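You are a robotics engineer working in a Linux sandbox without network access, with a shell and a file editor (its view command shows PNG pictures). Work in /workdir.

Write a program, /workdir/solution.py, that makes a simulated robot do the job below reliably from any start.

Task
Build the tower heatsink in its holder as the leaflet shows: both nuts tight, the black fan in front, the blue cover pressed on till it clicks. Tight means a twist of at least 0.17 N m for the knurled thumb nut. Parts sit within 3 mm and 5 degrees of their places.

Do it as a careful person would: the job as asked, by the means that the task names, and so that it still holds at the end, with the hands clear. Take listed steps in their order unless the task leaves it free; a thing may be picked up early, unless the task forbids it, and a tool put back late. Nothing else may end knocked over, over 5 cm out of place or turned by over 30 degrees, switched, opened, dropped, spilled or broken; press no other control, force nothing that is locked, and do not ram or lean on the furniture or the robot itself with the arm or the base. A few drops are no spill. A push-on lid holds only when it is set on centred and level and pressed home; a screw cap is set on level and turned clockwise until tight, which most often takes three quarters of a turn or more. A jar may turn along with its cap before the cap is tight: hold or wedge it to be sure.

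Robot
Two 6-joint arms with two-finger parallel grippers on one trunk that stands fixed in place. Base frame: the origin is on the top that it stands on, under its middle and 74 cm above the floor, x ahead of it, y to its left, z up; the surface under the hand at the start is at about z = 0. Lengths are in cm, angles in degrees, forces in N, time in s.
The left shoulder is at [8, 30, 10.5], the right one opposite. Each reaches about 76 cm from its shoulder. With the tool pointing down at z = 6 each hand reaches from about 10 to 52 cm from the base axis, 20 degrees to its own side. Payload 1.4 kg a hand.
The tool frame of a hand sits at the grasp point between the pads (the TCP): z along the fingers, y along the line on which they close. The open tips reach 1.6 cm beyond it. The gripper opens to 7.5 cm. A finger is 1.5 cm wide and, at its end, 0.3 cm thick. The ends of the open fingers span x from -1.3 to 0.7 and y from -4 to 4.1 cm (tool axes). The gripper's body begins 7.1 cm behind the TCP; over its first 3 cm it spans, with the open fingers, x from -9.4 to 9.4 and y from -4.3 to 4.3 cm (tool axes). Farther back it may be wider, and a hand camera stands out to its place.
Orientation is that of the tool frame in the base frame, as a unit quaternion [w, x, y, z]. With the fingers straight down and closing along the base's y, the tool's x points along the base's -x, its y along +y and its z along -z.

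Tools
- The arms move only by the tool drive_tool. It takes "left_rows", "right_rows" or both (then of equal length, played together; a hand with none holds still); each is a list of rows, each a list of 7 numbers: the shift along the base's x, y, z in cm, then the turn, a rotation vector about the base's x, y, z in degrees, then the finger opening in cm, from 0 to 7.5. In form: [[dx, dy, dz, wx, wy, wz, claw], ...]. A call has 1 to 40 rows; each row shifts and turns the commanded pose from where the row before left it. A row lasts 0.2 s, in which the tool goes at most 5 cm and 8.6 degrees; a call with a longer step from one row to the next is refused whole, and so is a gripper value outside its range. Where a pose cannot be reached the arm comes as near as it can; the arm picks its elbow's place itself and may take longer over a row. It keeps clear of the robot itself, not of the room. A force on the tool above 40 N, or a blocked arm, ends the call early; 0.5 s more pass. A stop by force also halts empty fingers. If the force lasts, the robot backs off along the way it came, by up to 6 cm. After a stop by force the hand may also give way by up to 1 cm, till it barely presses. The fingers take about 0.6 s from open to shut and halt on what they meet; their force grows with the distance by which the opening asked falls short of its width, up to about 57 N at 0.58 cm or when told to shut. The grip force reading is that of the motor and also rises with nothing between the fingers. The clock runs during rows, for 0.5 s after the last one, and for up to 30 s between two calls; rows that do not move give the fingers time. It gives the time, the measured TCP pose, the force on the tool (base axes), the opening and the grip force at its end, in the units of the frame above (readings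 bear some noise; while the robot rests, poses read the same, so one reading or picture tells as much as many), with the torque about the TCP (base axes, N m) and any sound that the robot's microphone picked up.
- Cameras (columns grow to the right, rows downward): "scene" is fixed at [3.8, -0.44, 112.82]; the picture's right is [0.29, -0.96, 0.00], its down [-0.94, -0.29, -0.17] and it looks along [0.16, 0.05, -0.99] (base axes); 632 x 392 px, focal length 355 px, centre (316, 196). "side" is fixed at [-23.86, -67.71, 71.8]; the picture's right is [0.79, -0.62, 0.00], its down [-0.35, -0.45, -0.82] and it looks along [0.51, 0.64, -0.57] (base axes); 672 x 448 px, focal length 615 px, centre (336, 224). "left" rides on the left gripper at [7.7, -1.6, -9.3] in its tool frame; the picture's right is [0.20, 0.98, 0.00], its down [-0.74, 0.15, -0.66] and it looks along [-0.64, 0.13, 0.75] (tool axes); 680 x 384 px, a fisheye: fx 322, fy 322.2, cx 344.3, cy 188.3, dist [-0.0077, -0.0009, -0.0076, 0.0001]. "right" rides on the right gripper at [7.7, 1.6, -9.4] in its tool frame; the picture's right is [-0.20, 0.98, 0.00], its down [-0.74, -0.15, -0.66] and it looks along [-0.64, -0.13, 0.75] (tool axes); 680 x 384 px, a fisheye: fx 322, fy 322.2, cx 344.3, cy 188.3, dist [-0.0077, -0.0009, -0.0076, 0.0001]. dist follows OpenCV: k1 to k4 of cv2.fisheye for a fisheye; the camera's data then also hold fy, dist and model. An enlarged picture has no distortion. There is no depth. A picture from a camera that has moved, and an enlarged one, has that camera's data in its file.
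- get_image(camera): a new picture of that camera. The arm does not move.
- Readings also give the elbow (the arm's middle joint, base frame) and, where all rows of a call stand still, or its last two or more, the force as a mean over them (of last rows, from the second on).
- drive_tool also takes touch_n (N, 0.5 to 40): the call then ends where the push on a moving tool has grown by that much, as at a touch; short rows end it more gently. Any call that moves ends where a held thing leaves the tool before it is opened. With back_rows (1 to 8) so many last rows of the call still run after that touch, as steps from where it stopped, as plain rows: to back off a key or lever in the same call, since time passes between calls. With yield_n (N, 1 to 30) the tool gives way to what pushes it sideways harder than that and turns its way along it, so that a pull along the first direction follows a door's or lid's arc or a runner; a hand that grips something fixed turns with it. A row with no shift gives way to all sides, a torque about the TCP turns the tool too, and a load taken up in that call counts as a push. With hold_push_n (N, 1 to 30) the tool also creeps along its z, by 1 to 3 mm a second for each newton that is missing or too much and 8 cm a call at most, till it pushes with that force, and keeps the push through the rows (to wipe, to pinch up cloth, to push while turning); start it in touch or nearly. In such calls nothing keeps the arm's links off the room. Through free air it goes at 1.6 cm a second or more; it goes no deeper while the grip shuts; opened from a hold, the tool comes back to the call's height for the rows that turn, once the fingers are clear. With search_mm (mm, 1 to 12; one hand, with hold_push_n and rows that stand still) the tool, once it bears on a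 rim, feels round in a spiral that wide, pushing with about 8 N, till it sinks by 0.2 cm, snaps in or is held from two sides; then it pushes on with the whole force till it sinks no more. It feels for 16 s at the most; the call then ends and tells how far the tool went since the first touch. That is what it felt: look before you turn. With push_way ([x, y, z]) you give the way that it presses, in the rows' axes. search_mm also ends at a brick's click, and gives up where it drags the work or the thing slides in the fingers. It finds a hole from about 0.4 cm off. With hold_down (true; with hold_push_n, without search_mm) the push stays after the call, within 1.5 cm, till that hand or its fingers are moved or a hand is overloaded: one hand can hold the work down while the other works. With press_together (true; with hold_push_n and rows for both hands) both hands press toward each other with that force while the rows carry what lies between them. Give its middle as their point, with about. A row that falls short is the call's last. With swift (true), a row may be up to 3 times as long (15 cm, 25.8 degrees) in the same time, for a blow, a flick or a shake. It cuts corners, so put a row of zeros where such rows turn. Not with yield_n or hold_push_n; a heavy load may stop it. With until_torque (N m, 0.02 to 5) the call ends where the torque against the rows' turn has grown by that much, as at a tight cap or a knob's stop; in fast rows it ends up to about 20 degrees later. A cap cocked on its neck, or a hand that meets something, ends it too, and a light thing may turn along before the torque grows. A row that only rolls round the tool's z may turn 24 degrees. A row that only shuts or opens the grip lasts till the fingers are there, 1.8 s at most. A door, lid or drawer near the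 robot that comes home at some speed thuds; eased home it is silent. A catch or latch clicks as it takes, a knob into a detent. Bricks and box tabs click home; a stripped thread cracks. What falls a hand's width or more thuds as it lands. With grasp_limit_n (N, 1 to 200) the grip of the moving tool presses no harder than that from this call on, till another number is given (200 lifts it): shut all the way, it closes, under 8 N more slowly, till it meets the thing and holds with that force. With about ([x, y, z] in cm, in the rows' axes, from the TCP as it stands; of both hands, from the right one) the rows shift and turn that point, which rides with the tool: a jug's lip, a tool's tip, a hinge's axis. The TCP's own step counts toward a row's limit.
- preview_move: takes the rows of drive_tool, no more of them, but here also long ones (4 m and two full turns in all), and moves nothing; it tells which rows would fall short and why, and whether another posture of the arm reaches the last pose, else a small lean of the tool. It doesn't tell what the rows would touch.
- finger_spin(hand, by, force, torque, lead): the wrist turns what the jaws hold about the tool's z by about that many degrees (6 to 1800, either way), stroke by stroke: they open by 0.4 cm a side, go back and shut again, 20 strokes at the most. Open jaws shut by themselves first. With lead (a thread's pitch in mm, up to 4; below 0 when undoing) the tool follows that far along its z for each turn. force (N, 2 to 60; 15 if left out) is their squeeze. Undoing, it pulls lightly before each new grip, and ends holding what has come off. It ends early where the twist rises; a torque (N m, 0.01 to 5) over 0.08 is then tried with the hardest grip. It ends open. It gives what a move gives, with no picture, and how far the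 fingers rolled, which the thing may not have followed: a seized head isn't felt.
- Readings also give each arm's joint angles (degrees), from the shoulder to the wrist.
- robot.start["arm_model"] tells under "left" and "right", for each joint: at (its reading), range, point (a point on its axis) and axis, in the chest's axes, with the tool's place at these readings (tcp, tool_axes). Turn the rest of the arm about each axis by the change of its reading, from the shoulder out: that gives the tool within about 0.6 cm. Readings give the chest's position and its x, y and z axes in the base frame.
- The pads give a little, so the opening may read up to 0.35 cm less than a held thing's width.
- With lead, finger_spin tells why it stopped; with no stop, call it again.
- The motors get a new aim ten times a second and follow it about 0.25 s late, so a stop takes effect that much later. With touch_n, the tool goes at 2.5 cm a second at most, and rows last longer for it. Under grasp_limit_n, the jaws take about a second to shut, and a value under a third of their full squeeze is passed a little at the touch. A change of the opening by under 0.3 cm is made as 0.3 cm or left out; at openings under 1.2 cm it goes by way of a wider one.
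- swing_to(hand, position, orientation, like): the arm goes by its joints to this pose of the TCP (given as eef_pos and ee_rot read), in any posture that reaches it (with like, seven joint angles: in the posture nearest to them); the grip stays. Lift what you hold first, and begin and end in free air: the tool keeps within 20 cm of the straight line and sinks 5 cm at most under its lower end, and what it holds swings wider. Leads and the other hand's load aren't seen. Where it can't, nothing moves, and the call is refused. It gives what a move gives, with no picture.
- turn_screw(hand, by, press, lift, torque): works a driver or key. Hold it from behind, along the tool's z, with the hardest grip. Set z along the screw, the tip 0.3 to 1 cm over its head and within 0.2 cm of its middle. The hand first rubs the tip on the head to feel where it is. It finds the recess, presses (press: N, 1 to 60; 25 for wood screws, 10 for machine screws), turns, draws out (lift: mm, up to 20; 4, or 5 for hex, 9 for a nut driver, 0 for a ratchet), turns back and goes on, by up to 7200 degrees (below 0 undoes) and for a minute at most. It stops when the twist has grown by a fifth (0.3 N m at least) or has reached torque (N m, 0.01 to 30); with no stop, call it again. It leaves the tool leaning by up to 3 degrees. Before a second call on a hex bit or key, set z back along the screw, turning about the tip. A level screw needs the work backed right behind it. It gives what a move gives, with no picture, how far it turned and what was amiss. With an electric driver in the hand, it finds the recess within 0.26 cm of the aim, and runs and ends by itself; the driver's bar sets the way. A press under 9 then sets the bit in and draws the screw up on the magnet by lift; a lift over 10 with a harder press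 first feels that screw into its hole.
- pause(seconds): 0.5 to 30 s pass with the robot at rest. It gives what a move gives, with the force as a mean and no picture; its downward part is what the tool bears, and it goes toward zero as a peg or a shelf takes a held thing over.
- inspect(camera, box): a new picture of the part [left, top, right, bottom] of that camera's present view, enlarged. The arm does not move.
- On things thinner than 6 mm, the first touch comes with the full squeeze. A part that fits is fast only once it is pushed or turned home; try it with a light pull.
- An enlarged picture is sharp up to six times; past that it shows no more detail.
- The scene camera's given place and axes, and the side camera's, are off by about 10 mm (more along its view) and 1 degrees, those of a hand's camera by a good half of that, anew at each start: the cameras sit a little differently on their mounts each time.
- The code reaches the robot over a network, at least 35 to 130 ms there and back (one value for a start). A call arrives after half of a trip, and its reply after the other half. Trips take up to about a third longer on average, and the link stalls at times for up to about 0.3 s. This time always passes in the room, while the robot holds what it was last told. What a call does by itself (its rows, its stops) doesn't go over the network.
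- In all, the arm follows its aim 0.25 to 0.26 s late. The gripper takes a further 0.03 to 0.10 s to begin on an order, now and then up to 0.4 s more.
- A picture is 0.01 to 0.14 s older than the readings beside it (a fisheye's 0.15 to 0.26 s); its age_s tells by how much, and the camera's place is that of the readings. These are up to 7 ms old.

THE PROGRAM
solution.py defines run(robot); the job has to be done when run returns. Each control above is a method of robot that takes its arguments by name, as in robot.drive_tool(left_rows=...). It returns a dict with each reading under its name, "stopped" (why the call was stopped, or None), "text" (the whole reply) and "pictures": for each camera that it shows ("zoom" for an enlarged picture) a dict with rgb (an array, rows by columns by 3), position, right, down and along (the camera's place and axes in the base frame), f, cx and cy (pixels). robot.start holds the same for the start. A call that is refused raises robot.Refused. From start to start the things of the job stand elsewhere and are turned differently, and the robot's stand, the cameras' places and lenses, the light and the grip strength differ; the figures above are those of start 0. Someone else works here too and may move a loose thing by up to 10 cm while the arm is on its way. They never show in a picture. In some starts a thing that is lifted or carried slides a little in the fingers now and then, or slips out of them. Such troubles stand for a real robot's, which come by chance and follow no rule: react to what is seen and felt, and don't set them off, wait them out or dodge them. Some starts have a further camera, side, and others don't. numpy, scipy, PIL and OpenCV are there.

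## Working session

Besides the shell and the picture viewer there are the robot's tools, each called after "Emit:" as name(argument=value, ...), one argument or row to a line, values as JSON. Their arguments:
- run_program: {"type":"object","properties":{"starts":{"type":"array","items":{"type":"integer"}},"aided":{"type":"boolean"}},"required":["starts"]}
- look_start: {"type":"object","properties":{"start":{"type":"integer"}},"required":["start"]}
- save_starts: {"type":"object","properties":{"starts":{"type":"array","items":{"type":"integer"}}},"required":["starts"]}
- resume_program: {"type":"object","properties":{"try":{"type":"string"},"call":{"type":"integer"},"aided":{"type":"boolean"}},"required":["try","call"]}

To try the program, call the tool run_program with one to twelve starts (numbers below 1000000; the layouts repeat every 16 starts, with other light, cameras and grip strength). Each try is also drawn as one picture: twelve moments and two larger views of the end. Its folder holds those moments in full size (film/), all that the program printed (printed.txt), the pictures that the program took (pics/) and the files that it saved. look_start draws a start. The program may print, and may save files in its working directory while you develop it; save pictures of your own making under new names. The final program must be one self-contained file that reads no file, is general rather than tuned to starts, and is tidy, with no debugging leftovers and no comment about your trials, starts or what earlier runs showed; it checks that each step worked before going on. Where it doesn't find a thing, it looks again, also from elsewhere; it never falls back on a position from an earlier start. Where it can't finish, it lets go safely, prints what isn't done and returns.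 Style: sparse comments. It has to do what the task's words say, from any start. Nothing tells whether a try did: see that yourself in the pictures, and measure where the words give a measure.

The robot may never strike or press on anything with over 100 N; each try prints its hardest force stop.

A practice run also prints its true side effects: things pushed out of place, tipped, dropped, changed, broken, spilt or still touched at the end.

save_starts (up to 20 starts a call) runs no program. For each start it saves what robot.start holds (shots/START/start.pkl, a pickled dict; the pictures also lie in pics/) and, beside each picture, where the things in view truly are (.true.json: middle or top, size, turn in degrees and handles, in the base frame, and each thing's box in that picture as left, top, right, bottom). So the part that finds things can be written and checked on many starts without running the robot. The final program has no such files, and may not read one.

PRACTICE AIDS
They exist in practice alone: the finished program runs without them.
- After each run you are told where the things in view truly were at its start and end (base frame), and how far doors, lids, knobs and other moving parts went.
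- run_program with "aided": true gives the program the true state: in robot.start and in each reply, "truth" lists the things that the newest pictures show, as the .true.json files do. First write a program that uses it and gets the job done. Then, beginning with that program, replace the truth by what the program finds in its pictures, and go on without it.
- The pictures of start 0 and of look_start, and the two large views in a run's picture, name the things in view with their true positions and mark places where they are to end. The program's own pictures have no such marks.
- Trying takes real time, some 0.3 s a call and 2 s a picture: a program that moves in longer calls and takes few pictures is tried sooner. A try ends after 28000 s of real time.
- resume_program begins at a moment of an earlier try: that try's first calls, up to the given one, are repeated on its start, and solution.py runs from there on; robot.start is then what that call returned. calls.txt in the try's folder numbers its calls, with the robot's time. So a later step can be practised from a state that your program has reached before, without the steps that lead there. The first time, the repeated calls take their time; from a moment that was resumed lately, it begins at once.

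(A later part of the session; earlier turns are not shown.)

```bash
cd /workdir && ls && wc -l src/*.py *.py && cat src/a_geo.py src/b_shape.py
```

```text
dev.py
k1.py
k2.py
kin.py
m_all.py
m_fing.py
m_fing2.py
m_holder.py
pics
rect.py
runs
shots
solution.py
src
start0
t1.py
t2.py
tools.py
v
vt.py
   76 src/a_geo.py
  130 src/b_shape.py
  178 src/c_parts.py
  176 src/d_fit.py
   62 src/e_chain.py
   34 dev.py
   26 k1.py
    8 k2.py
   28 kin.py
  109 m_all.py
   42 m_fing.py
   25 m_fing2.py
   29 m_holder.py
   14 rect.py
  673 solution.py
   51 t1.py
   21 t2.py
   14 tools.py
   52 vt.py
 1748 total
"""Builds the tower heatsink. Lengths are in cm, angles in degrees, poses are 4x4 matrices."""
import itertools

import cv2
import numpy as np
from scipy.optimize import least_squares
from scipy.spatial.transform import Rotation

X, Y, Z = np.eye(3)


# ---------------------------------------------------------------- poses

def pose(p=(0, 0, 0), turn=(0, 0, 0)):
    T = np.eye(4)
    T[:3, :3] = cv2.Rodrigues(np.radians(np.asarray(turn, float)))[0]
    T[:3, 3] = p
    return T


def flat(x, y, z=0.0, yaw=0.0):
    return pose((x, y, z), (0, 0, yaw))


def inv(T):
    out = np.eye(4)
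    out[:3, :3] = T[:3, :3].T
    out[:3, 3] = -T[:3, :3].T @ T[:3, 3]
    return out


def carry(T, P):
    return np.asarray(P, float) @ T[:3, :3].T + T[:3, 3]


def turn_of(R):
    return np.degrees(Rotation.from_matrix(R[:3, :3]).as_rotvec())


def gap(A, B):
    """Shift and turn, in world axes, that take pose B to pose A."""
    return np.r_[A[:3, 3] - B[:3, 3], turn_of(A[:3, :3] @ B[:3, :3].T)]


def nudge(T, d):
    out = pose(turn=d[3:]) @ T
    out[:3, 3] = T[:3, 3] + d[:3]
    return out


def yaw_of(T):
    return np.degrees(np.arctan2(T[1, 0] - T[0, 1], T[0, 0] + T[1, 1]))


def tilt_of(T):
    return np.degrees(np.arccos(np.clip(T[2, 2], -1, 1)))


def wrap(angle, period=360):
    return (angle + period / 2) % period - period / 2


def norm(v):
    return np.linalg.norm(v, axis=-1)


def unit(v):
    v = np.asarray(v, float)
    return v / (norm(v)[..., None] + 1e-12)


def across(axis):
    a = unit(np.cross(axis, X if abs(axis[0]) < 0.8 else Y))
    return a, np.cross(axis, a)


# ---------------------------------------------------------------- shapes

class Shape:
    """A union of convex solids, with the lines that it shows to a camera."""

    def __init__(self, spacing=0.2):
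        self.spacing, self.creases = spacing, 0.7
        self.solids, self.lines, self.rods = [], [], []

    def count(self, length):
        return max(2, int(length / self.spacing + 0.37))

    def line(self, a, b, n1=Z, n2=None, weight=1.0):
        """An edge between faces with the normals n1 and n2, or a line drawn on the face n1."""
        a, b = np.array(a, float), np.array(b, float)
        n = self.count(norm(b - a))
        P = a + np.outer((np.arange(n) + 0.5) / n, b - a)
        self.add(P, unit(b - a), n1, n1 if n2 is None else n2, weight)

    def add(self, P, tangent, n1, n2, weight):
        parts = [np.broadcast_to(v, P.shape) for v in (P, tangent, n1, n2)]
        self.lines.append(np.column_stack(parts + [np.full(len(P), weight)]))

    def outline(self, corners, normal=Z, weight=1.0):
        for a, b in zip(corners, np.roll(corners, 1, 0)):
            self.line(a, b, normal, weight=weight)

    def circle(self, centre, r, normal=Z, rim=False, weight=1.0):
        a, b = across(normal)
        n = max(12, self.count(2 * np.pi * r))
        t = np.arange(n) * 2 * np.pi / n
        out = np.outer(np.cos(t), a) + np.outer(np.sin(t), b)
        self.add(np.array(centre) + r * out, np.cross(normal, out), normal, out if rim else normal, weight)

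    def solid(self, planes, weight=1.0):
        planes = np.array(planes, float)
        planes /= norm(planes[:, :3])[:, None]
        self.solids.append(planes)
        A, d = planes[:, :3], planes[:, 3]
        for i, j in itertools.combinations(range(len(A)) if weight else (), 2):
            t = np.cross(A[i], A[j])
            if norm(t) < 0.1:
                continue
            p = np.linalg.solve([A[i], A[j], t], [d[i], d[j], 0])
            t = unit(t)
            rate, room = A @ t, d - A @ p
            if (room[abs(rate) < 1e-6] < -1e-6).any():
                continue
            lo = (room[rate < -1e-6] / rate[rate < -1e-6]).max()
            hi = (room[rate > 1e-6] / rate[rate > 1e-6]).min()
            if hi - lo > 0.33:
                self.line(p + lo * t, p + hi * t, A[i], A[j], weight)

    def box(self, x, y, z, top=(0, 0), corner=0.0, weight=1.0):
        """top: bevels of the upper edges that face x and y; corner: bevel of the upright edges."""
        spans = [sorted(v) for v in (x, y, z)]
        faces = [[np.r_[-axis, -lo], np.r_[axis, hi]] for axis, (lo, hi) in zip((X, Y, Z), spans)]
        planes = [f for pair in faces for f in pair]
        for side, cut in zip(faces, top):
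            planes += [f + faces[2][1] - [0, 0, 0, cut] for f in side if cut]
        planes += [f + g - [0, 0, 0, corner] for f in faces[0] for g in faces[1] if corner]
        self.solid(planes, weight)

    def rod(self, a, b, ra, rb=None, ends=(False, False), weight=1.0):
        a, b, rb = np.array(a, float), np.array(b, float), ra if rb is None else rb
        axis, length = unit(b - a), norm(b - a)
        u, v = across(axis)
        planes = [np.r_[-axis, -axis @ a], np.r_[axis, axis @ b]]
        for t in np.arange(8) * np.pi / 4:
            n = u * np.cos(t) + v * np.sin(t) + axis * 0.92 * (ra - rb) / length
            planes.append(np.r_[n, n @ a + 0.92 * ra])
        self.solid(planes, 0)
        if weight:
            n = self.count(length)
            t = (np.arange(n) + 0.5) / n
            slope = np.full(n, (ra - rb) / length)
            self.rods.append(np.c_[a + np.outer(t, b - a), np.tile(axis, (n, 1)), ra + t * (rb - ra), slope,
                                   np.full(n, weight)])
        for shown, centre, r, normal in zip(ends, (a, b), (ra, rb), (-axis, axis)):
            if shown:
                self.circle(centre, r, normal, rim=True, weight=weight)

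    def done(self):
        self.lines = np.vstack(self.lines + [np.zeros((0, 13))])
        self.rods = np.vstack(self.rods + [np.zeros((0, 9))])
        self.planes = np.vstack(self.solids)
        self.starts = np.cumsum([0] + [len(s) for s in self.solids[:-1]])
        self.skin = np.vstack([self.lines[:, [0, 1, 2]] @ np.eye(3, 4), self.rods[:, [0, 1, 2, 6]]])
        self.span = np.array([(self.skin[:, :3] - self.skin[:, 3:]).min(0), (self.skin[:, :3] + self.skin[:, 3:]).max(0)])
        return self

    def edges(self, eye):
        """Points, tangents and weights of all lines; those turned away from the eye weigh nothing."""
        L = self.lines
        ray = unit(eye - L[:, :3])
        f1, f2 = (ray * L[:, 6:9]).sum(1), (ray * L[:, 9:12]).sum(1)
        bend = (L[:, 6:9] * L[:, 9:12]).sum(1)
        front = np.minimum(f1, f2)
        crease = self.creases * ((bend < 0.5) & (front > 0))
        weight = np.where(f1 * f2 < 0, 1.0, np.where(bend > 0.99, front > 0.15, crease))
        points, tangents, weights = [L[:, :3]], [L[:, 3:6]], [weight * L[:, 12]]
        centre, axis, r, slope, w = self.rods[:, :3], self.rods[:, 3:6], *self.rods[:, 6:].T
        ray = eye - centre
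        height = (ray * axis).sum(1)
        ray = ray - height[:, None] * axis
        cos = (r - slope * height) / (norm(ray) + 1e-9)
        for side in (1, -1):
            sin = side * np.sqrt(np.clip(1 - cos ** 2, 0, 1))
            out = cos[:, None] * unit(ray) + sin[:, None] * np.cross(axis, unit(ray))
            points.append(centre + r[:, None] * out)
            tangents.append(unit(axis - slope[:, None] * out))
            weights.append(w * (abs(cos) < 0.95))
        return np.vstack(points), np.vstack(tangents), np.concatenate(weights)

    def hides(self, eye, P, grow=-0.012):
        A, d = self.planes[:, :3], self.planes[:, 3] + grow
        room = (d - A @ eye).astype(np.float32)
        rate = ((P - eye) @ A.T).astype(np.float32)
        rate[abs(rate) < 1e-9] = 1e-9
        t = room / rate
        enter = np.maximum.reduceat(np.where(rate < 0, t, 0), self.starts, 1)
        leave = np.minimum.reduceat(np.where(rate > 0, np.minimum(t, 1), 1), self.starts, 1)
        return (np.maximum(enter, 0) < leave).any(1)

    def distance(self, P):
        """A lower bound of each point's distance from the shape, below zero inside."""
        over = P @ self.planes[:, :3].T - self.planes[:, 3]
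        return np.maximum.reduceat(over, self.starts, 1).min(1)
```

```bash
cd /workdir && cat src/c_parts.py src/d_fit.py src/e_chain.py
```

```text
# ---------------------------------------------------------------- the parts
# Each has its origin under its middle and the holder's axes when in place: x from front to back, z up.

SIDES = (-1, 1)
PLATE, COMB_TOP, PITCH, STUD_X, LEG_Y = 0.7, 4.7, 1.5, 4.2, 2.9
PIPE_R, PIPE_H, RACK_PITCH = 0.395, 12.5, 4.0
PACK_H, NUT_H, NUT_R, STUD_H, FAN_X = 2.0, 1.25, 1.08, 3.1, 3.33
TIP = 1.4


def make_holder():
    s = Shape()
    s.box((-7.5, 7.5), (-7, 7), (0, PLATE), (0.12, 0.12))
    s.outline([(-7.2, -3, PLATE), (-6.1, -3, PLATE), (-6.1, 3, PLATE), (-7.2, 3, PLATE)], weight=1.5)
    bevel = (0.23, 0.23)
    for i in SIDES:
        for j in SIDES:
            s.circle((i * 6.8, j * 6.3, PLATE + 0.17), 0.335)
            for a, b in ((0.42, 1.08), (1.92, 2.575)):
                s.box((j * a, j * b), (i * 2.195, i * 3.34), (PLATE, COMB_TOP), bevel, weight=0.5)
        s.box((-2.575, 2.575), (i * 3.34, i * 4), (PLATE, COMB_TOP), bevel, weight=0.5)
        s.box((i * 5.23, i * 5.79), (-1.1, 1.1), (PLATE, 1.27), (0.21, 0.21), weight=0.5)
        s.box((-2, 2), (i * 1.835, i * 2.4), (PLATE, 1.1), (0.21, 0.21), weight=0.3)
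    return s.done()


def make_rack():
    s = Shape()
    s.box((-6.6, 6.6), (-5.2, 5.2), (0, PLATE), (0.12, 0.12))
    for i in SIDES:
        for j in SIDES:
            s.circle((i * 5.9, j * 4.5, PLATE + 0.17), 0.335, weight=2)
            for x in (-RACK_PITCH, 0, RACK_PITCH):
                s.box((x + j * 0.45, x + j * 1.05), (i * 2.2, i * 3.34), (PLATE, COMB_TOP), (0.23, 0.23), weight=0)
        s.box((-5.05, 5.05), (i * 3.34, i * 4), (PLATE, COMB_TOP), (0.23, 0.23), weight=0.2)
    return s.done()


def make_base():
    s = Shape(0.15)
    s.box((-2.6, 2.6), (-1.79, 1.79), (0, 0.5))
    for i in SIDES:
        s.box((i * 2.6, i * 5.18), (-1.19, 1.19), (0, 0.39))
        for a, b in ((0.425, 1.075), (1.925, 2.6)):
            s.box((i * a, i * b), (-1.79, 1.79), (0.5, 1.1), (0.17, 0.17), weight=0.5)
        s.rod((i * STUD_X, 0, 0.39), (i * STUD_X, 0, 1.37), 0.69, ends=(False, True))
        s.rod((i * STUD_X, 0, 1.37), (i * STUD_X, 0, STUD_H - 0.17), 0.245, weight=1.5)
        s.rod((i * STUD_X, 0, STUD_H - 0.17), (i * STUD_X, 0, STUD_H), 0.245, 0.15, ends=(False, True))
    return s.done()


def make_pipe():
    s = Shape()
    for i in SIDES:
        s.rod((0, i * LEG_Y, PIPE_R + 1), (0, i * LEG_Y, PIPE_H - 1), PIPE_R)
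        s.rod((0, i * LEG_Y, PIPE_H - 1), (0, i * LEG_Y, PIPE_H), PIPE_R, 0.1)
        arc = [(0, i * (LEG_Y - 1 + np.sin(t)), PIPE_R + 1 - np.cos(t)) for t in np.linspace(0, np.pi / 2, 4)]
        for a, b in zip(arc, arc[1:]):
            s.rod(a, b, PIPE_R)
    s.rod((0, 1 - LEG_Y, PIPE_R), (0, LEG_Y - 1, PIPE_R), PIPE_R, weight=2)
    return s.done()


def make_bar():
    s = Shape(0.15)
    s.box((-5.3, 5.3), (-1.4, 1.4), (0, 0.8), corner=0.4)
    s.box((-2.2, 2.2), (-1.32, 1.32), (0.8, 1.8), weight=0.4)
    for i in SIDES:
        s.circle((i * STUD_X, 0, 0.8), 0.29, weight=2)
    return s.done()


def make_nut():
    s = Shape(0.08)
    s.rod((0, 0, 0.25), (0, 0, NUT_H), NUT_R, ends=(True, True))
    s.rod((0, 0, 0), (0, 0, 0.25), 0.8, ends=(True, False))
    s.circle((0, 0, NUT_H), 0.28, weight=2)
    return s.done()


def make_pack():
    s = Shape(0.15)
    s.box((-2.6, 2.6), (-3.85, 3.85), (0, PACK_H), weight=0)
    end = [(2.6, 4.2), (2.14, 4.2), (2.14, 3.85), (1.66, 3.85), (1.66, 4.2)]
    end = [(-x, y) for x, y in end] + end[::-1]
    for i in SIDES:
        for x in ((-2.6, -2.14), (-1.66, 1.66), (2.14, 2.6)):
            s.box(x, (i * 3.85, i * 4.2), (0, PACK_H), weight=0)
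        for x in (-PITCH, 0, PITCH):
            s.circle((x, i * LEG_Y, PACK_H), 0.412, weight=1.5)
        for j in SIDES:
            s.line((i * 2.6, j * 4.2, 0), (i * 2.6, j * 4.2, PACK_H), i * X, j * Y, 0.5)
    ring = np.array([(i * x, i * y) for i in SIDES for x, y in end])
    for a, b in zip(ring, np.roll(ring, -1, 0)):
        out = unit([a[1] - b[1], b[0] - a[0], 0])
        s.line((*a, PACK_H), (*b, PACK_H), Z, out)
        if norm(a - b) > 1:
            s.line((*a, 0), (*b, 0), -Z, out, 0.4)
    return s.done()


def make_fan():
    s = Shape()
    bevels = [(0, i, j, 3.63 + 8 * (j > 0)) for i in SIDES for j in SIDES]
    s.solid([(-1, 0, 0, 1.85), (1, 0, 0, 0.66), (0, -1, 0, 4), (0, 1, 0, 4), (0, 0, -1, 0), (0, 0, 1, 8)] + bevels)
    for i in SIDES:
        s.box((-0.18, 1.82), (i * 4.26, i * 4.51), (0, 8.03))
        s.box((-0.18, 0.66), (i * 4, i * 4.26), (0, 8), weight=0)
        s.box((0.78, 1.82), (i * 3.74, i * 4.51), (8.03, 8.3))
        s.box((1.25, 1.61), (i * 3.93, i * 4.26), (0, 8.03), weight=0.5)
    s.circle((-1.85, 0, 4), 3.7, -X, weight=0.3)
    s.circle((0.66, 0, 4), 3.7, X, weight=0.3)
    return s.done()


def make_cover():
    s = Shape(0.15)
    s.box((-2.4, 2.4), (-3.6, 3.6), (0, 1.4), (0.08, 0.08))
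    return s.done()


def make_block(x, y, z):
    s = Shape(1.0)
    s.box(x, y, z)
    return s.done()


# Sections of a finger in tool axes: z, x of the flat and of the curved side, y of the inner and outer face.
FINGER = np.array([(TIP, 0.62, -0.45, 0, 0.29), (1.1, 0.62, -0.76, 0, 0.36), (0.1, 0.63, -1.67, 0.01, 0.52),
                   (-1.4, 0.65, -3.0, 0.09, 0.78), (-2.9, 0.67, -4.29, 0.17, 1.39), (-4.4, 0.69, -5.83, 0.3, 2.0),
                   (-5.1, 0.7, -7.2, 0.37, 2.27)])


def finger_sections(opening, side):
    return np.array([[(x, side * (opening / 2 + y), z) for x, y in ((xf, yi), (xf, yo), (xc, yo), (xc, yi))]
                     for z, xf, xc, yi, yo in FINGER])


def make_fingers(opening):
    s = Shape(0.15)
    for side in SIDES:
        sections = finger_sections(opening, side)
        for a, b in zip(sections, sections[1:]):
            normals = unit(np.cross(np.roll(a, -1, 0) - a, b - a))
            normals *= np.sign((normals * (a - (a + b).mean(0) / 2)).sum(1))[:, None]
            s.solid([(*Z, a[0, 2]), (*-Z, -b[0, 2]), *np.c_[normals, (normals * a).sum(1)]], 0)
            for j in range(4):
                s.line(a[j], b[j], normals[j], normals[j - 1])
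                if a[0, 2] == TIP:
                    s.line(a[j], a[(j + 1) % 4], Z, normals[j])
        s.box((-9, 0.7), (side * (opening / 2 + 0.3), side * (opening / 2 + 2.7)), (-7, -5.1), weight=0)
    s.box((-9, 0.8), (-4.7, 4.7), (-9.2, -6.3), weight=0)
    s.creases = 0
    return s.done()


def hand_balls(opening, camera_y):
    """Balls (x, y, z, r) in tool axes that stand for the hand."""
    balls = []
    for side in SIDES:
        sections = finger_sections(opening, side)
        foot = sections[-1] + [[0, 0, -1.6], [0, 0.4 * side, -1.6], [-1.9, 0.4 * side, -1.6], [-1.9, 0, -1.6]]
        sections = np.vstack([sections, foot[None]])
        sections = np.vstack([sections, (sections[1:] + sections[:-1]) / 2])
        for share in (0, 0.3, 0.65, 1):
            points = (share * sections[:, :2] + (1 - share) * sections[:, :1:-1]).reshape(-1, 3)
            balls.append(np.c_[points, np.zeros(len(points))])
    balls.append([(x, y, -8.0, 1.1) for x in (-0.3, -2.9, -5.5, -8) for y in np.linspace(-3.7, 3.7, 6)])
    balls.append([(-4.4, 0, z, 3.1) for z in (-11, -14, -17)] + [(-8.2, 0, -10.3, 1.8)])
    balls.append([(x, camera_y * (x + 4.4) / 13.6, -11.8, 0.7) for x in np.arange(-1, 8, 1.2)])
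    balls.append([(9.2, camera_y * 1.15, -11.1, 2.0)])
    return np.vstack(balls)


SHAPES = dict(holder=make_holder(), rack=make_rack(), base=make_base(), pipe=make_pipe(), bar=make_bar(),
              nut=make_nut(), pack=make_pack(), fan=make_fan(), cover=make_cover())


# ---------------------------------------------------------------- fitting shapes to pictures

FREE = (9, 9, 9, 30, 30, 30)
FIXED = (0,) * 6
ON_TABLE = (3, 3, 0, 0, 0, 20)


class Body:
    """A shape or a camera at a pose; slack is how far that pose may be off, per world axis."""

    def __init__(self, shape, T, slack=FIXED):
        self.shape, self.T = shape, T.copy()
        self.expect(T, slack)

    def expect(self, T, slack):
        self.prior, self.slack = T.copy(), np.array(slack, float)


class View:
    def __init__(self, picture, camera=None):
        self.picture = picture
        self.rgb = picture["rgb"]
        self.size = np.array(self.rgb.shape[1::-1])
        self.told = np.eye(4)
        axes = np.array([picture["right"], picture["down"], picture["along"]]).T
        self.told[:3, :3] = Rotation.from_matrix(axes).as_matrix()
        self.told[:3, 3] = picture["position"]
        self.camera = camera or Body(None, self.told)
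        self.f = np.array([picture["f"], picture.get("fy", picture["f"])])
        self.centre = np.array([picture["cx"], picture["cy"]])
        self.dist = picture["dist"] if picture.get("model") == "fisheye" else None
        self.screens = []
        self.tensors = {}

    def lens(self, Q):
        if self.dist is None:
            return Q[..., :2] / np.maximum(Q[..., 2:], 1e-3) * self.f + self.centre
        r = norm(Q[..., :2]) + 1e-9
        angle = np.arctan2(r, Q[..., 2])
        bent = angle * np.polyval([*self.dist[::-1], 1], np.minimum(angle, 1.25) ** 2)
        return Q[..., :2] * (bent / r)[..., None] * self.f + self.centre

    def project(self, P):
        return self.lens(carry(inv(self.camera.T), P))

    def inside(self, u, margin=3):
        ok = ((u > margin) & (u < self.size - margin)).all(-1)
        return ok if self.dist is None else ok & (norm(u - self.centre) < 1.03 * self.f[0])

    def sample(self, image, u):
        grid = (u - 0.5).astype(np.float32).reshape(len(u), -1, 2)
        out = cv2.remap(image, grid, None, cv2.INTER_LINEAR, borderMode=cv2.BORDER_CONSTANT)
        return out.reshape(u.shape[:-1] + image.shape[2:])

    def tensor(self, blur):
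        if blur not in self.tensors:
            image = cv2.GaussianBlur(self.rgb.astype(np.float32), (0, 0), blur)
            gx, gy = (cv2.Scharr(image, -1, *order, scale=np.hypot(blur, 0.8) / 13) for order in ((1, 0), (0, 1)))
            self.tensors[blur] = np.dstack([(gx * gx).sum(2), (gx * gy).sum(2), (gy * gy).sum(2)])
        return self.tensors[blur]

    def contrast(self, u, normal, blur):
        """Height of the colour step across the given normals."""
        J = self.sample(self.tensor(blur), u)
        nx, ny = normal[..., 0], normal[..., 1]
        along = J[..., 0] * nx * nx + 2 * J[..., 1] * nx * ny + J[..., 2] * ny * ny
        return np.sqrt(np.maximum(along - 3 * (J[..., 0] + J[..., 2] - along), 0))


class Trace:
    """The lines of a body that one view shows."""

    def __init__(self, view, body, others=()):
        self.view, self.body = view, body
        eye = view.camera.T[:3, 3]
        P, tangent, weight = body.shape.edges(carry(inv(body.T), eye))
        world = carry(body.T, P)
        keep = np.flatnonzero((weight > 0) & view.inside(view.project(world)))
        screens = [(b.shape, b.T, -0.012) for b in {body, *others}]
        screens += [(shape, view.camera.T @ T, 0.08) for shape, T in view.screens]
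        for shape, T, grow in screens:
            if len(keep):
                keep = keep[~shape.hides(carry(inv(T), eye), carry(inv(T), world[keep]), grow)]
        self.index, self.P, self.tangent, self.weight = keep, P[keep], tangent[keep], weight[keep]
        self.place()

    def place(self):
        self.world = carry(self.body.T, self.P)
        self.u = self.view.project(self.world)
        step = self.view.project(carry(self.body.T, self.P + 0.01 * self.tangent)) - self.u
        self.normal = unit(step[:, ::-1] * [1, -1])

    def search(self, reach):
        """Finds the picture's edges within reach pixels of each point."""
        blur = 0.8 if reach < 7 else 1.5 if reach < 16 else 2.5
        offsets = np.linspace(-reach - 1, reach + 1, 2 * min(int(2 * reach) + 2, 24) + 1)
        c = self.view.contrast(self.u[:, None] + offsets[:, None] * self.normal[:, None], self.normal[:, None], blur)
        left, mid, right = c[:, :-2], c[:, 1:-1], c[:, 2:]
        peak = (mid > left) & (mid >= right) & (mid > 6)
        shift = 0.5 * (left - right) / np.minimum(left - 2 * mid + right, -1e-6)
        self.found = offsets[1:-1] + np.clip(shift, -1, 1) * (offsets[1] - offsets[0])
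        self.strength = peak * mid ** 2 / (mid ** 2 + 20 ** 2)
        self.step = peak * mid
        self.u0, self.normal0 = self.u, self.normal

    def match(self, width):
        """Each point's signed distance from its best edge, and how much it counts."""
        miss = self.found - ((self.u - self.u0) * self.normal0).sum(1)[:, None]
        near = 1 / (1 + (miss / width) ** 2) ** 2
        best = np.arange(len(miss)), (near * self.strength * np.sqrt(self.step)).argmax(1)
        return miss[best], (near * self.strength)[best]

    def slopes(self):
        """Pixels across each line per cm that its point moves."""
        moved = self.view.project(self.world[:, None] + 0.01 * np.eye(3)) - self.u[:, None]
        return (moved * self.normal0[:, None]).sum(2) / 0.01

    def agreement(self, width=1.5):
        if len(self.P) < 8:
            return 0.0
        self.search(2 * width)
        return float(self.weight @ self.match(width)[1] / self.weight.sum())


def fit(views, bodies, reach=0.4, others=()):
    """Moves bodies and cameras till the lines lie on the pictures' edges; returns the information matrices."""
    movers = [b for b in dict.fromkeys([*bodies, *(v.camera for v in views)]) if b.slack.any()]
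    slack = np.concatenate([b.slack for b in movers])
    free, slots = slack > 0, {b: slice(6 * k, 6 * k + 6) for k, b in enumerate(movers)}
    for shrink in (1, 0.6, 0.35, 0.2, 0.1, 0):
        traces = [Trace(v, b, [*bodies, *others]) for v in views for b in bodies if v.camera in slots or b in slots]
        traces = [t for t in traces if len(t.P) >= 8]
        for t in traces:
            pixels = t.view.f[0] / norm(t.world - t.view.camera.T[:3, 3]).mean()
            t.reach = max(reach * shrink * pixels, 2.5)
            t.search(t.reach)
        for share in (0.8, 0.6, 0.45, 0.4):
            H, g = np.zeros((len(slack),) * 2), np.zeros(len(slack))
            for t in traces:
                miss, weight = t.match(t.reach * share)
                slopes, J = t.slopes(), np.zeros((len(miss), len(slack)))
                for b, sign in ((t.body, 1), (t.view.camera, -1)):
                    if b in slots:
                        J[:, slots[b]] = sign * np.c_[slopes, np.radians(np.cross(t.world - b.T[:3, 3], slopes))]
                weight = weight * t.weight / t.reach ** 2
                H += (J.T * weight) @ J
                g += J.T @ (weight * miss)
            stiff = 1 / slack[free] ** 2
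            back = np.concatenate([gap(b.prior, b.T) for b in movers])[free]
            step = np.zeros(len(slack))
            step[free] = np.linalg.solve(H[np.ix_(free, free)] + np.diag(stiff), g[free] + stiff * back)
            for b in movers:
                b.T = nudge(b.T, step[slots[b]])
            for t in traces:
                t.place()
    return {b: H[slots[b], slots[b]] for b in movers}


def slide(view, body, reach, others=()):
    """The picture shift, within reach cm, that best lays a body's lines on edges, and its score."""
    t = Trace(view, body, others)
    if len(t.P) < 8:
        return np.zeros(3), 0.0
    eye = view.camera.T[:3, 3]
    middle = t.world.mean(0)
    pixels = view.f[0] / norm(middle - eye)
    step = max(3 / pixels, reach / 14)
    span = np.arange(-reach, reach + step / 2, step)
    shifts = np.array([(a, b) for a in span for b in span]) @ np.array(across(unit(middle - eye)))
    some = slice(None, None, len(t.P) // 250 + 1)
    u = view.project(t.world[some] + shifts[:, None])
    c = view.contrast(u, t.normal[some], 1.5 if step * pixels < 4 else 2.5)
    score = (c ** 2 / (c ** 2 + 20 ** 2)) @ t.weight[some] / t.weight[some].sum()
    return shifts[score.argmax()], float(score.max())


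# ---------------------------------------------------------------- kinematics

JOINTS = [0, 1, 3, 4, 5, 6]


def spin(axis, angles):
    K = np.cross(np.eye(3), axis)
    a = np.radians(angles)[:, None, None]
    return np.eye(3) + np.sin(a) * K + (1 - np.cos(a)) * K @ K


class Chain:
    """An arm's geometry; every method takes rows of six joint angles or a stack of poses."""

    def __init__(self, start, side):
        model, chest = start["arm_model"][side], np.array(start["chest position"])
        self.at, self.range, points, axes = (np.array(model[k])[JOINTS] for k in ("at", "range", "point", "axis"))
        self.points, self.axes = points + chest, unit(axes)
        self.tool = pose(model["tcp"] + chest, turn_of(np.array(model["tool_axes"]).T))

    def forward(self, q):
        """The tool's poses, and each joint's point and axis."""
        q = np.atleast_2d(q)
        R, t = np.tile(np.eye(3), (len(q), 1, 1)), np.zeros((len(q), 3))
        points, axes = [], []
        for point, axis, angles in zip(self.points, self.axes, (q - self.at).T):
            points.append(R @ point + t)
            axes.append(R @ axis)
            R = R @ spin(axis, angles)
            t = points[-1] - R @ point
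        T = np.tile(np.eye(4), (len(q), 1, 1))
        T[:, :3, :3], T[:, :3, 3] = R, t
        return T @ self.tool, np.stack(points, 1), np.stack(axes, 1)

    def guess(self, T):
        wrist = T @ inv(self.tool) @ np.r_[self.points[5], 1]
        start, out = self.points[5] - self.points[0], wrist[:, :3] - self.points[0]
        swing = np.degrees(np.arctan2(out[:, 1], out[:, 0]) - np.arctan2(start[1], start[0]))
        q = np.tile([0, 35, 75, 60, 90, 0.0], (len(T), 1))
        q[:, 0] = self.at[0] + swing * self.axes[0, 2]
        now, _, axes = self.forward(q)
        a, b = now[:, :3, 1], T[:, :3, 1]
        q[:, 5] = np.degrees(np.arctan2((np.cross(a, b) * axes[:, 5]).sum(1), (a * b).sum(1)))
        return q

    def solve(self, T, seed=None):
        """Joint angles for the poses, and how far they stay inside their ranges (below 0: out of reach)."""
        T = np.asarray(T).reshape(-1, 4, 4)
        q = self.guess(T) if seed is None else np.broadcast_to(seed, (len(T), 6)).copy()
        for _ in range(30):
            now, points, axes = self.forward(q)
            turn = Rotation.from_matrix(T[:, :3, :3] @ now[:, :3, :3].transpose(0, 2, 1)).as_rotvec()
            miss = np.c_[T[:, :3, 3] - now[:, :3, 3], 20 * turn]
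            if norm(miss).max() < 1e-3:
                break
            J = np.concatenate([np.cross(axes, now[:, None, :3, 3] - points), 20 * axes], 2)
            step = np.degrees(np.linalg.solve(J @ J.transpose(0, 2, 1) + 0.2 * np.eye(6), J @ miss[..., None])[..., 0])
            q = q + step * np.minimum(1, 20 / (abs(step).max(1, keepdims=True) + 1e-9))
        room = np.minimum(q - self.range[:, 0], self.range[:, 1] - q).min(1)
        return q, np.where(norm(miss) < 0.02, room, -99)
```

```bash
cd /workdir && cat t1.py k1.py k2.py vt.py tools.py
```

```text
import pickle
def toolpose(r,h):
    q=r[h+'_ee_rot']; T=np.eye(4); T[:3,:3]=Rotation.from_quat([*q[1:],q[0]]).as_matrix(); T[:3,3]=r[h+'_eef_pos']; return T
def tool(p,yaw,pitch): return flat(*p,yaw)@pose(turn=(0,-pitch,0))@np.diag([-1.,1,-1,1])
def run(robot):
    S={'r':robot.start}; LOG=[]; rs=np.random.RandomState(1)
    C={h:Chain(robot.start,h) for h in ('left','right')}
    pipes=[t['centre'] for t in robot.start['truth'] if 'pipe' in t['name']]; Hc=np.array([pipes[0][0]-5.6,pipes[0][1]-29,0])
    obst=[Body(make_block((-6,6),(-4,4),(0,13.5)),flat(pipes[0][0]+4,pipes[0][1])),Body(make_block((0,30),(-60,60),(0,40)),flat(Hc[0]+21,0)),Body(make_block((-6,6),(-6,6),(0,90)),flat(0,0)),
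          Body(make_block((-50,50),(-80,-8),(0,9)),flat(*Hc[:2])),Body(make_block((-50,50),(44,80),(0,9)),flat(*Hc[:2])),Body(make_block((-50,50),(-80,80),(0,4.8)),flat(*Hc[:2]))]
    def free(h,Q):
        T,_,_=C[h].forward(Q); B=hand_balls(7.5,1.6 if h=='right' else -1.6)[::2]
        P=(B[:,:3]@T[:,:3,:3].transpose(0,2,1)+T[:,None,:3,3]).reshape(-1,3); r=np.tile(B[:,3],len(T))
        return min((b.shape.distance(carry(inv(b.T),P))-r).min() for b in obst)
    def q_now(h): return np.array(S['r'][h+'_joint angles'])[JOINTS]
    def go(h,q):
        q0=q_now(h); n=1
        while True:
            T=C[h].forward(np.linspace(q0,q,n+1))[0]; d=np.array([gap(b,a) for a,b in zip(T,T[1:])])
            if norm(d[:,:3]).max()<4 and norm(d[:,3:]).max()<8: break
            n+=1
        rows=np.c_[d,np.full(n,7.5)].tolist()+[[0]*6+[7.5]]*2
        for k in range(0,len(rows),40): S['r']=robot.drive_tool(**{h+'_rows':rows[k:k+40]})
    def shot(h,name):
        r=robot.get_image(camera=h); LOG.append(dict(name=name,h=h,pic=r['pictures'][h],read={k:v for k,v in S['r'].items() if k not in('pictures','text','truth')}))
    home={h:C[h].solve(tool((30,30*s,20),0,20))[0][0] for h,s in (('left',1),('right',-1))}
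    for h in home:
        q=q_now(h); go(h,C[h].solve(tool((C[h].forward(q)[0][0,:3,3]+[-2,0,5]),0,15))[0][0]); go(h,home[h])
    for h in home:
        n=0
        for tries in range(20000):
            yaw=rs.uniform(-170,170); pitch=rs.uniform(-25,45); p=Hc+[rs.uniform(-22,15),rs.uniform(-25,30),rs.uniform(7,22)]
            if n%3==0: p=Hc+[rs.uniform(-5,5),rs.uniform(-5,5),rs.uniform(7,16)]
            T=tool(p,yaw,pitch); eye=carry(T,[7.7,0,-9.3]); d=T[:3,:3].T@unit(Hc-eye)
            ang=np.degrees(np.arctan2(-d[0],d[2]))
            if not(15<ang<45 and abs(d[1])<.35 and norm(Hc-eye)<38): continue
            q,room=C[h].solve(T)
            if room[0]<3 or free(h,np.linspace(q_now(h),q[0],12)[1:])<2.5: continue
            go(h,q[0]); shot(h,f'{h}{n}')
            if n%3==0:
                for k,dq in enumerate(([2,0,0,0,2,2],[-2,0,0,0,-2,-2],[0,-1,-1,-2,0,0],[0,1,1,2,0,0])):
                    if n%6==0:
                        go(h,q[0]+dq); go(h,q[0]); shot(h,f'{h}{n}_{k}')
            n+=1
            if n==24: break
        q=q_now(h); T=C[h].forward(q)[0][0]
        for k in range(200):
            v=(q+home[h])/2+rs.randn(6)*(k>0)*20
            if (v>C[h].range[:,0]+3).all() and (v<C[h].range[:,1]-3).all() and free(h,np.vstack([np.linspace(q,v,10)[1:],np.linspace(v,home[h],10)]))>2: break
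        go(h,v); go(h,home[h])
    pickle.dump(LOG,open('log.pkl','wb')); print(len(LOG),Hc)
from vt import *
def toolpose(r,h):
    q=r[h+'_ee_rot']; T=np.eye(4); T[:3,:3]=Rotation.from_quat([*q[1:],q[0]]).as_matrix(); T[:3,3]=r[h+'_eef_pos']; return T
F=make_fingers(7.5); OUT={}
for st,Hc in ((2,(30,-5.5)),(5,(35,-10.5))):
    L=pickle.load(open(f'runs/007_start{st}/log.pkl','rb')); S=load(st); rs=np.random.RandomState(0)
    for h in ('left','right'):
        C=Chain(S,h); E=[e for e in L if e['h']==h]
        M=inv(toolpose(S,h))@View(S['pictures'][h]).told
        cam=Body(None,M,(.3,.3,.3,.35,.35,.35)); vs=[View(e['pic'],cam) for e in E[:12:2]]; fb=Body(F,np.eye(4)); best=(0,0)
        for k in range(8):
            cam.T=nudge(M,rs.randn(6)*cam.slack*(k>0)); cam.T=nudge(cam.T,np.r_[-slide(vs[k%6],fb,1.)[0],0,0,0]); fit(vs,[fb],.3); a=np.mean([Trace(v,fb).agreement() for v in vs])
            if a>best[0]: best=a,cam.T
        Mt=best[1]; print(st,h,'mount',round(best[0],2),gap(Mt,M)); D=[]
        for e in E:
            v=View(e['pic']); v.screens=[(F,inv(Mt))]; b=Body(SHAPES['holder'],flat(*Hc)); v.camera.slack=np.array([2,2,2,6,6,6.]); best=(0,0)
            for k in range(10):
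                v.camera.T=pose((*Hc,0),rs.randn(3)*2*(k>0))@flat(-Hc[0],-Hc[1])@v.told
                shiftcam(v,b,3.5); v.camera.prior=v.camera.T.copy(); fit([v],[b],.7); fit([v],[b],.2); a=Trace(v,b).agreement()
                if a>best[0]: best=a,v.camera.T
                if a>.62: break
            q=np.array(e['read'][h+'_joint angles'])[JOINTS]; Tr=v.told@inv(M)
            D.append(dict(name=e['name'],a=best[0],q=q,Tr=Tr,Tt=best[1]@inv(Mt),F=e['read'][h+'_wrist_force']))
        print(np.array([d['a'] for d in D])); print('fk resid',np.abs([gap(C.forward(d['q'])[0][0],d['Tr']) for d in D]).max(0))
        OUT[st,h]=D
pickle.dump(OUT,open('v/k1.pkl','wb'))
from vt import *
OUT=pickle.load(open('v/k1.pkl','rb'))
for (st,h),D in OUT.items():
    if st!=2 or h!='right': continue
    C=Chain(load(st),h)
    for d in D:
        qr=C.solve(d['Tr'],d['q'])[0][0]; qt=C.solve(d['Tt'],d['q'])[0][0]
        print('%-10s'%d['name'],'%.2f'%d['a'],np.round(qr).astype(int),qt-qr)
import glob
from tools import *
for f in sorted(glob.glob('/workdir/src/[a-e]_*.py')): exec(compile(open(f).read(),f,'exec'))
np.set_printoptions(precision=2,suppress=True,linewidth=200)
def log(run): return {e['name']:e for e in pickle.load(open(f'/workdir/runs/{run}/log.pkl','rb'))}
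def overlay(view,bodies,s=1,others=(),crop=None):
    o=cv2.resize(view.rgb,None,fx=s,fy=s,interpolation=cv2.INTER_CUBIC) if s!=1 else view.rgb.copy()
    U=[]
    for b in bodies:
        t=Trace(view,b,[*bodies,*others])
        if len(t.P)<2: continue
        t.search(3); m,w=t.match(1.5); U.append(t.u)
        for u,k in zip(t.u,w):
            cv2.circle(o,tuple(((u*s-.5)*16).astype(int).tolist()),14,(255,0,255) if k>.3 else (255,255,0) if k>.1 else (0,0,255),-1,cv2.LINE_AA,4)
    if crop and U:
        u=U[-1]*s; lo=np.maximum(u.min(0)-crop,0).astype(int); hi=(u.max(0)+crop).astype(int); o=o[lo[1]:hi[1],lo[0]:hi[0]]
    return o
def fitsize(o,n):
    k=n/max(o.shape[:2]); return cv2.resize(o,None,fx=k,fy=k,interpolation=cv2.INTER_AREA if k<1 else cv2.INTER_CUBIC)
def refine(make,par,obs,names,iters=6,reach=4,prior=0.3):
    """obs: list of (views, body, mover); adjusts shape parameters and the movers' poses"""
    par=dict(par); p0=dict(par)
    for it in range(iters):
        Shape.count0=getattr(Shape,'count0',Shape.count); made={}
        for kw in {getattr(b,'kw',()) for _,b,_ in obs}:
            rec=[]; Shape.count=lambda s,l:(rec.append(Shape.count0(s,l)),rec[-1])[1]; sh=make(*kw,**par)
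            alt=[]
            for n in names:
                q=iter(rec); Shape.count=lambda s,l:next(q); alt.append(make(*kw,**{**par,n:par[n]+1e-4}))
            Shape.count=Shape.count0; made[kw]=sh,alt
        K=len(names); movers=list(dict.fromkeys(m for _,_,m in obs)); N=K+6*len(movers)
        H=np.zeros((N,N)); g=np.zeros(N); r=max(2.5,reach*(1-it/(iters-2))); E=[]
        for views,b,m in obs:
            b.shape,alt=made[getattr(b,'kw',())]; o=K+6*movers.index(m)
            for v in views:
                t=Trace(v,b)
                if len(t.P)<8: continue
                t.search(r); miss,w=t.match(r*.5); sl=t.slopes(); J=np.zeros((len(miss),N)); eye=carry(inv(b.T),v.camera.T[:3,3])
                for k,a in enumerate(alt): J[:,k]=(((a.edges(eye)[0][t.index]-t.P)@b.T[:3,:3].T)*sl).sum(1)/1e-4
                J[:,o:o+6]=(1 if m is b else -1)*np.c_[sl,np.radians(np.cross(t.world-m.T[:3,3],sl))]
                w=w*t.weight; H+=(J.T*w)@J; g+=J.T@(w*miss); E.append(w.sum()/t.weight.sum())
        st=np.r_[np.full(K,1/prior**2),np.concatenate([1/np.maximum(m.slack,1e-6)**2 for m in movers])]
        back=np.r_[[p0[n]-par[n] for n in names],np.concatenate([gap(m.prior,m.T) for m in movers])]
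        d=np.linalg.solve(H+np.diag(st),g+st*back)
        for k,n in enumerate(names): par[n]+=d[k]
        for k,m in enumerate(movers): m.T=nudge(m.T,d[K+6*k:K+6*k+6])
    sd=np.sqrt(np.diag(np.linalg.inv(H+np.diag(st))))
    print(' '.join(f'{n}={par[n]:.3f}({sd[k]*3:.3f})' for k,n in enumerate(names)),'| agree',np.array(E))
    return par
def shiftcam(v,b,reach):
    d,sc=slide(v,b,reach); eye=v.camera.T[:3,3]; a=b.T[:3,3]-eye
    v.camera.T=nudge(v.camera.T,np.r_[0,0,0,np.degrees(np.cross(unit(a+d),unit(a)))]); return sc
import pickle, json, numpy as np, cv2
def load(i): return pickle.load(open(f'/workdir/shots/{i}/start.pkl','rb'))
def truth(i,c='scene'): return json.load(open(f'/workdir/shots/{i}/pics/000_{c}.true.json'))['things']
def save(name,rgb): cv2.imwrite(name,np.ascontiguousarray(rgb[...,::-1]))
def grid(ims,n):
    h=max(i.shape[0] for i in ims); w=max(i.shape[1] for i in ims)
    ims=[np.pad(i,((0,h-i.shape[0]),(0,w-i.shape[1]),(0,0))) for i in ims]
    while len(ims)%n: ims.append(np.zeros_like(ims[0]))
    return np.vstack([np.hstack(ims[k:k+n]) for k in range(0,len(ims),n)])
def im(run,n): return cv2.imread(f'/workdir/runs/{run}/{n}.png')[...,::-1]
def show(run,names,n=2,out='v/g0.png',s=1):
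    g=grid([im(run,k) for k in names],n)
    if s!=1: g=cv2.resize(g,None,fx=s,fy=s,interpolation=cv2.INTER_AREA)
    save(out,g)
```

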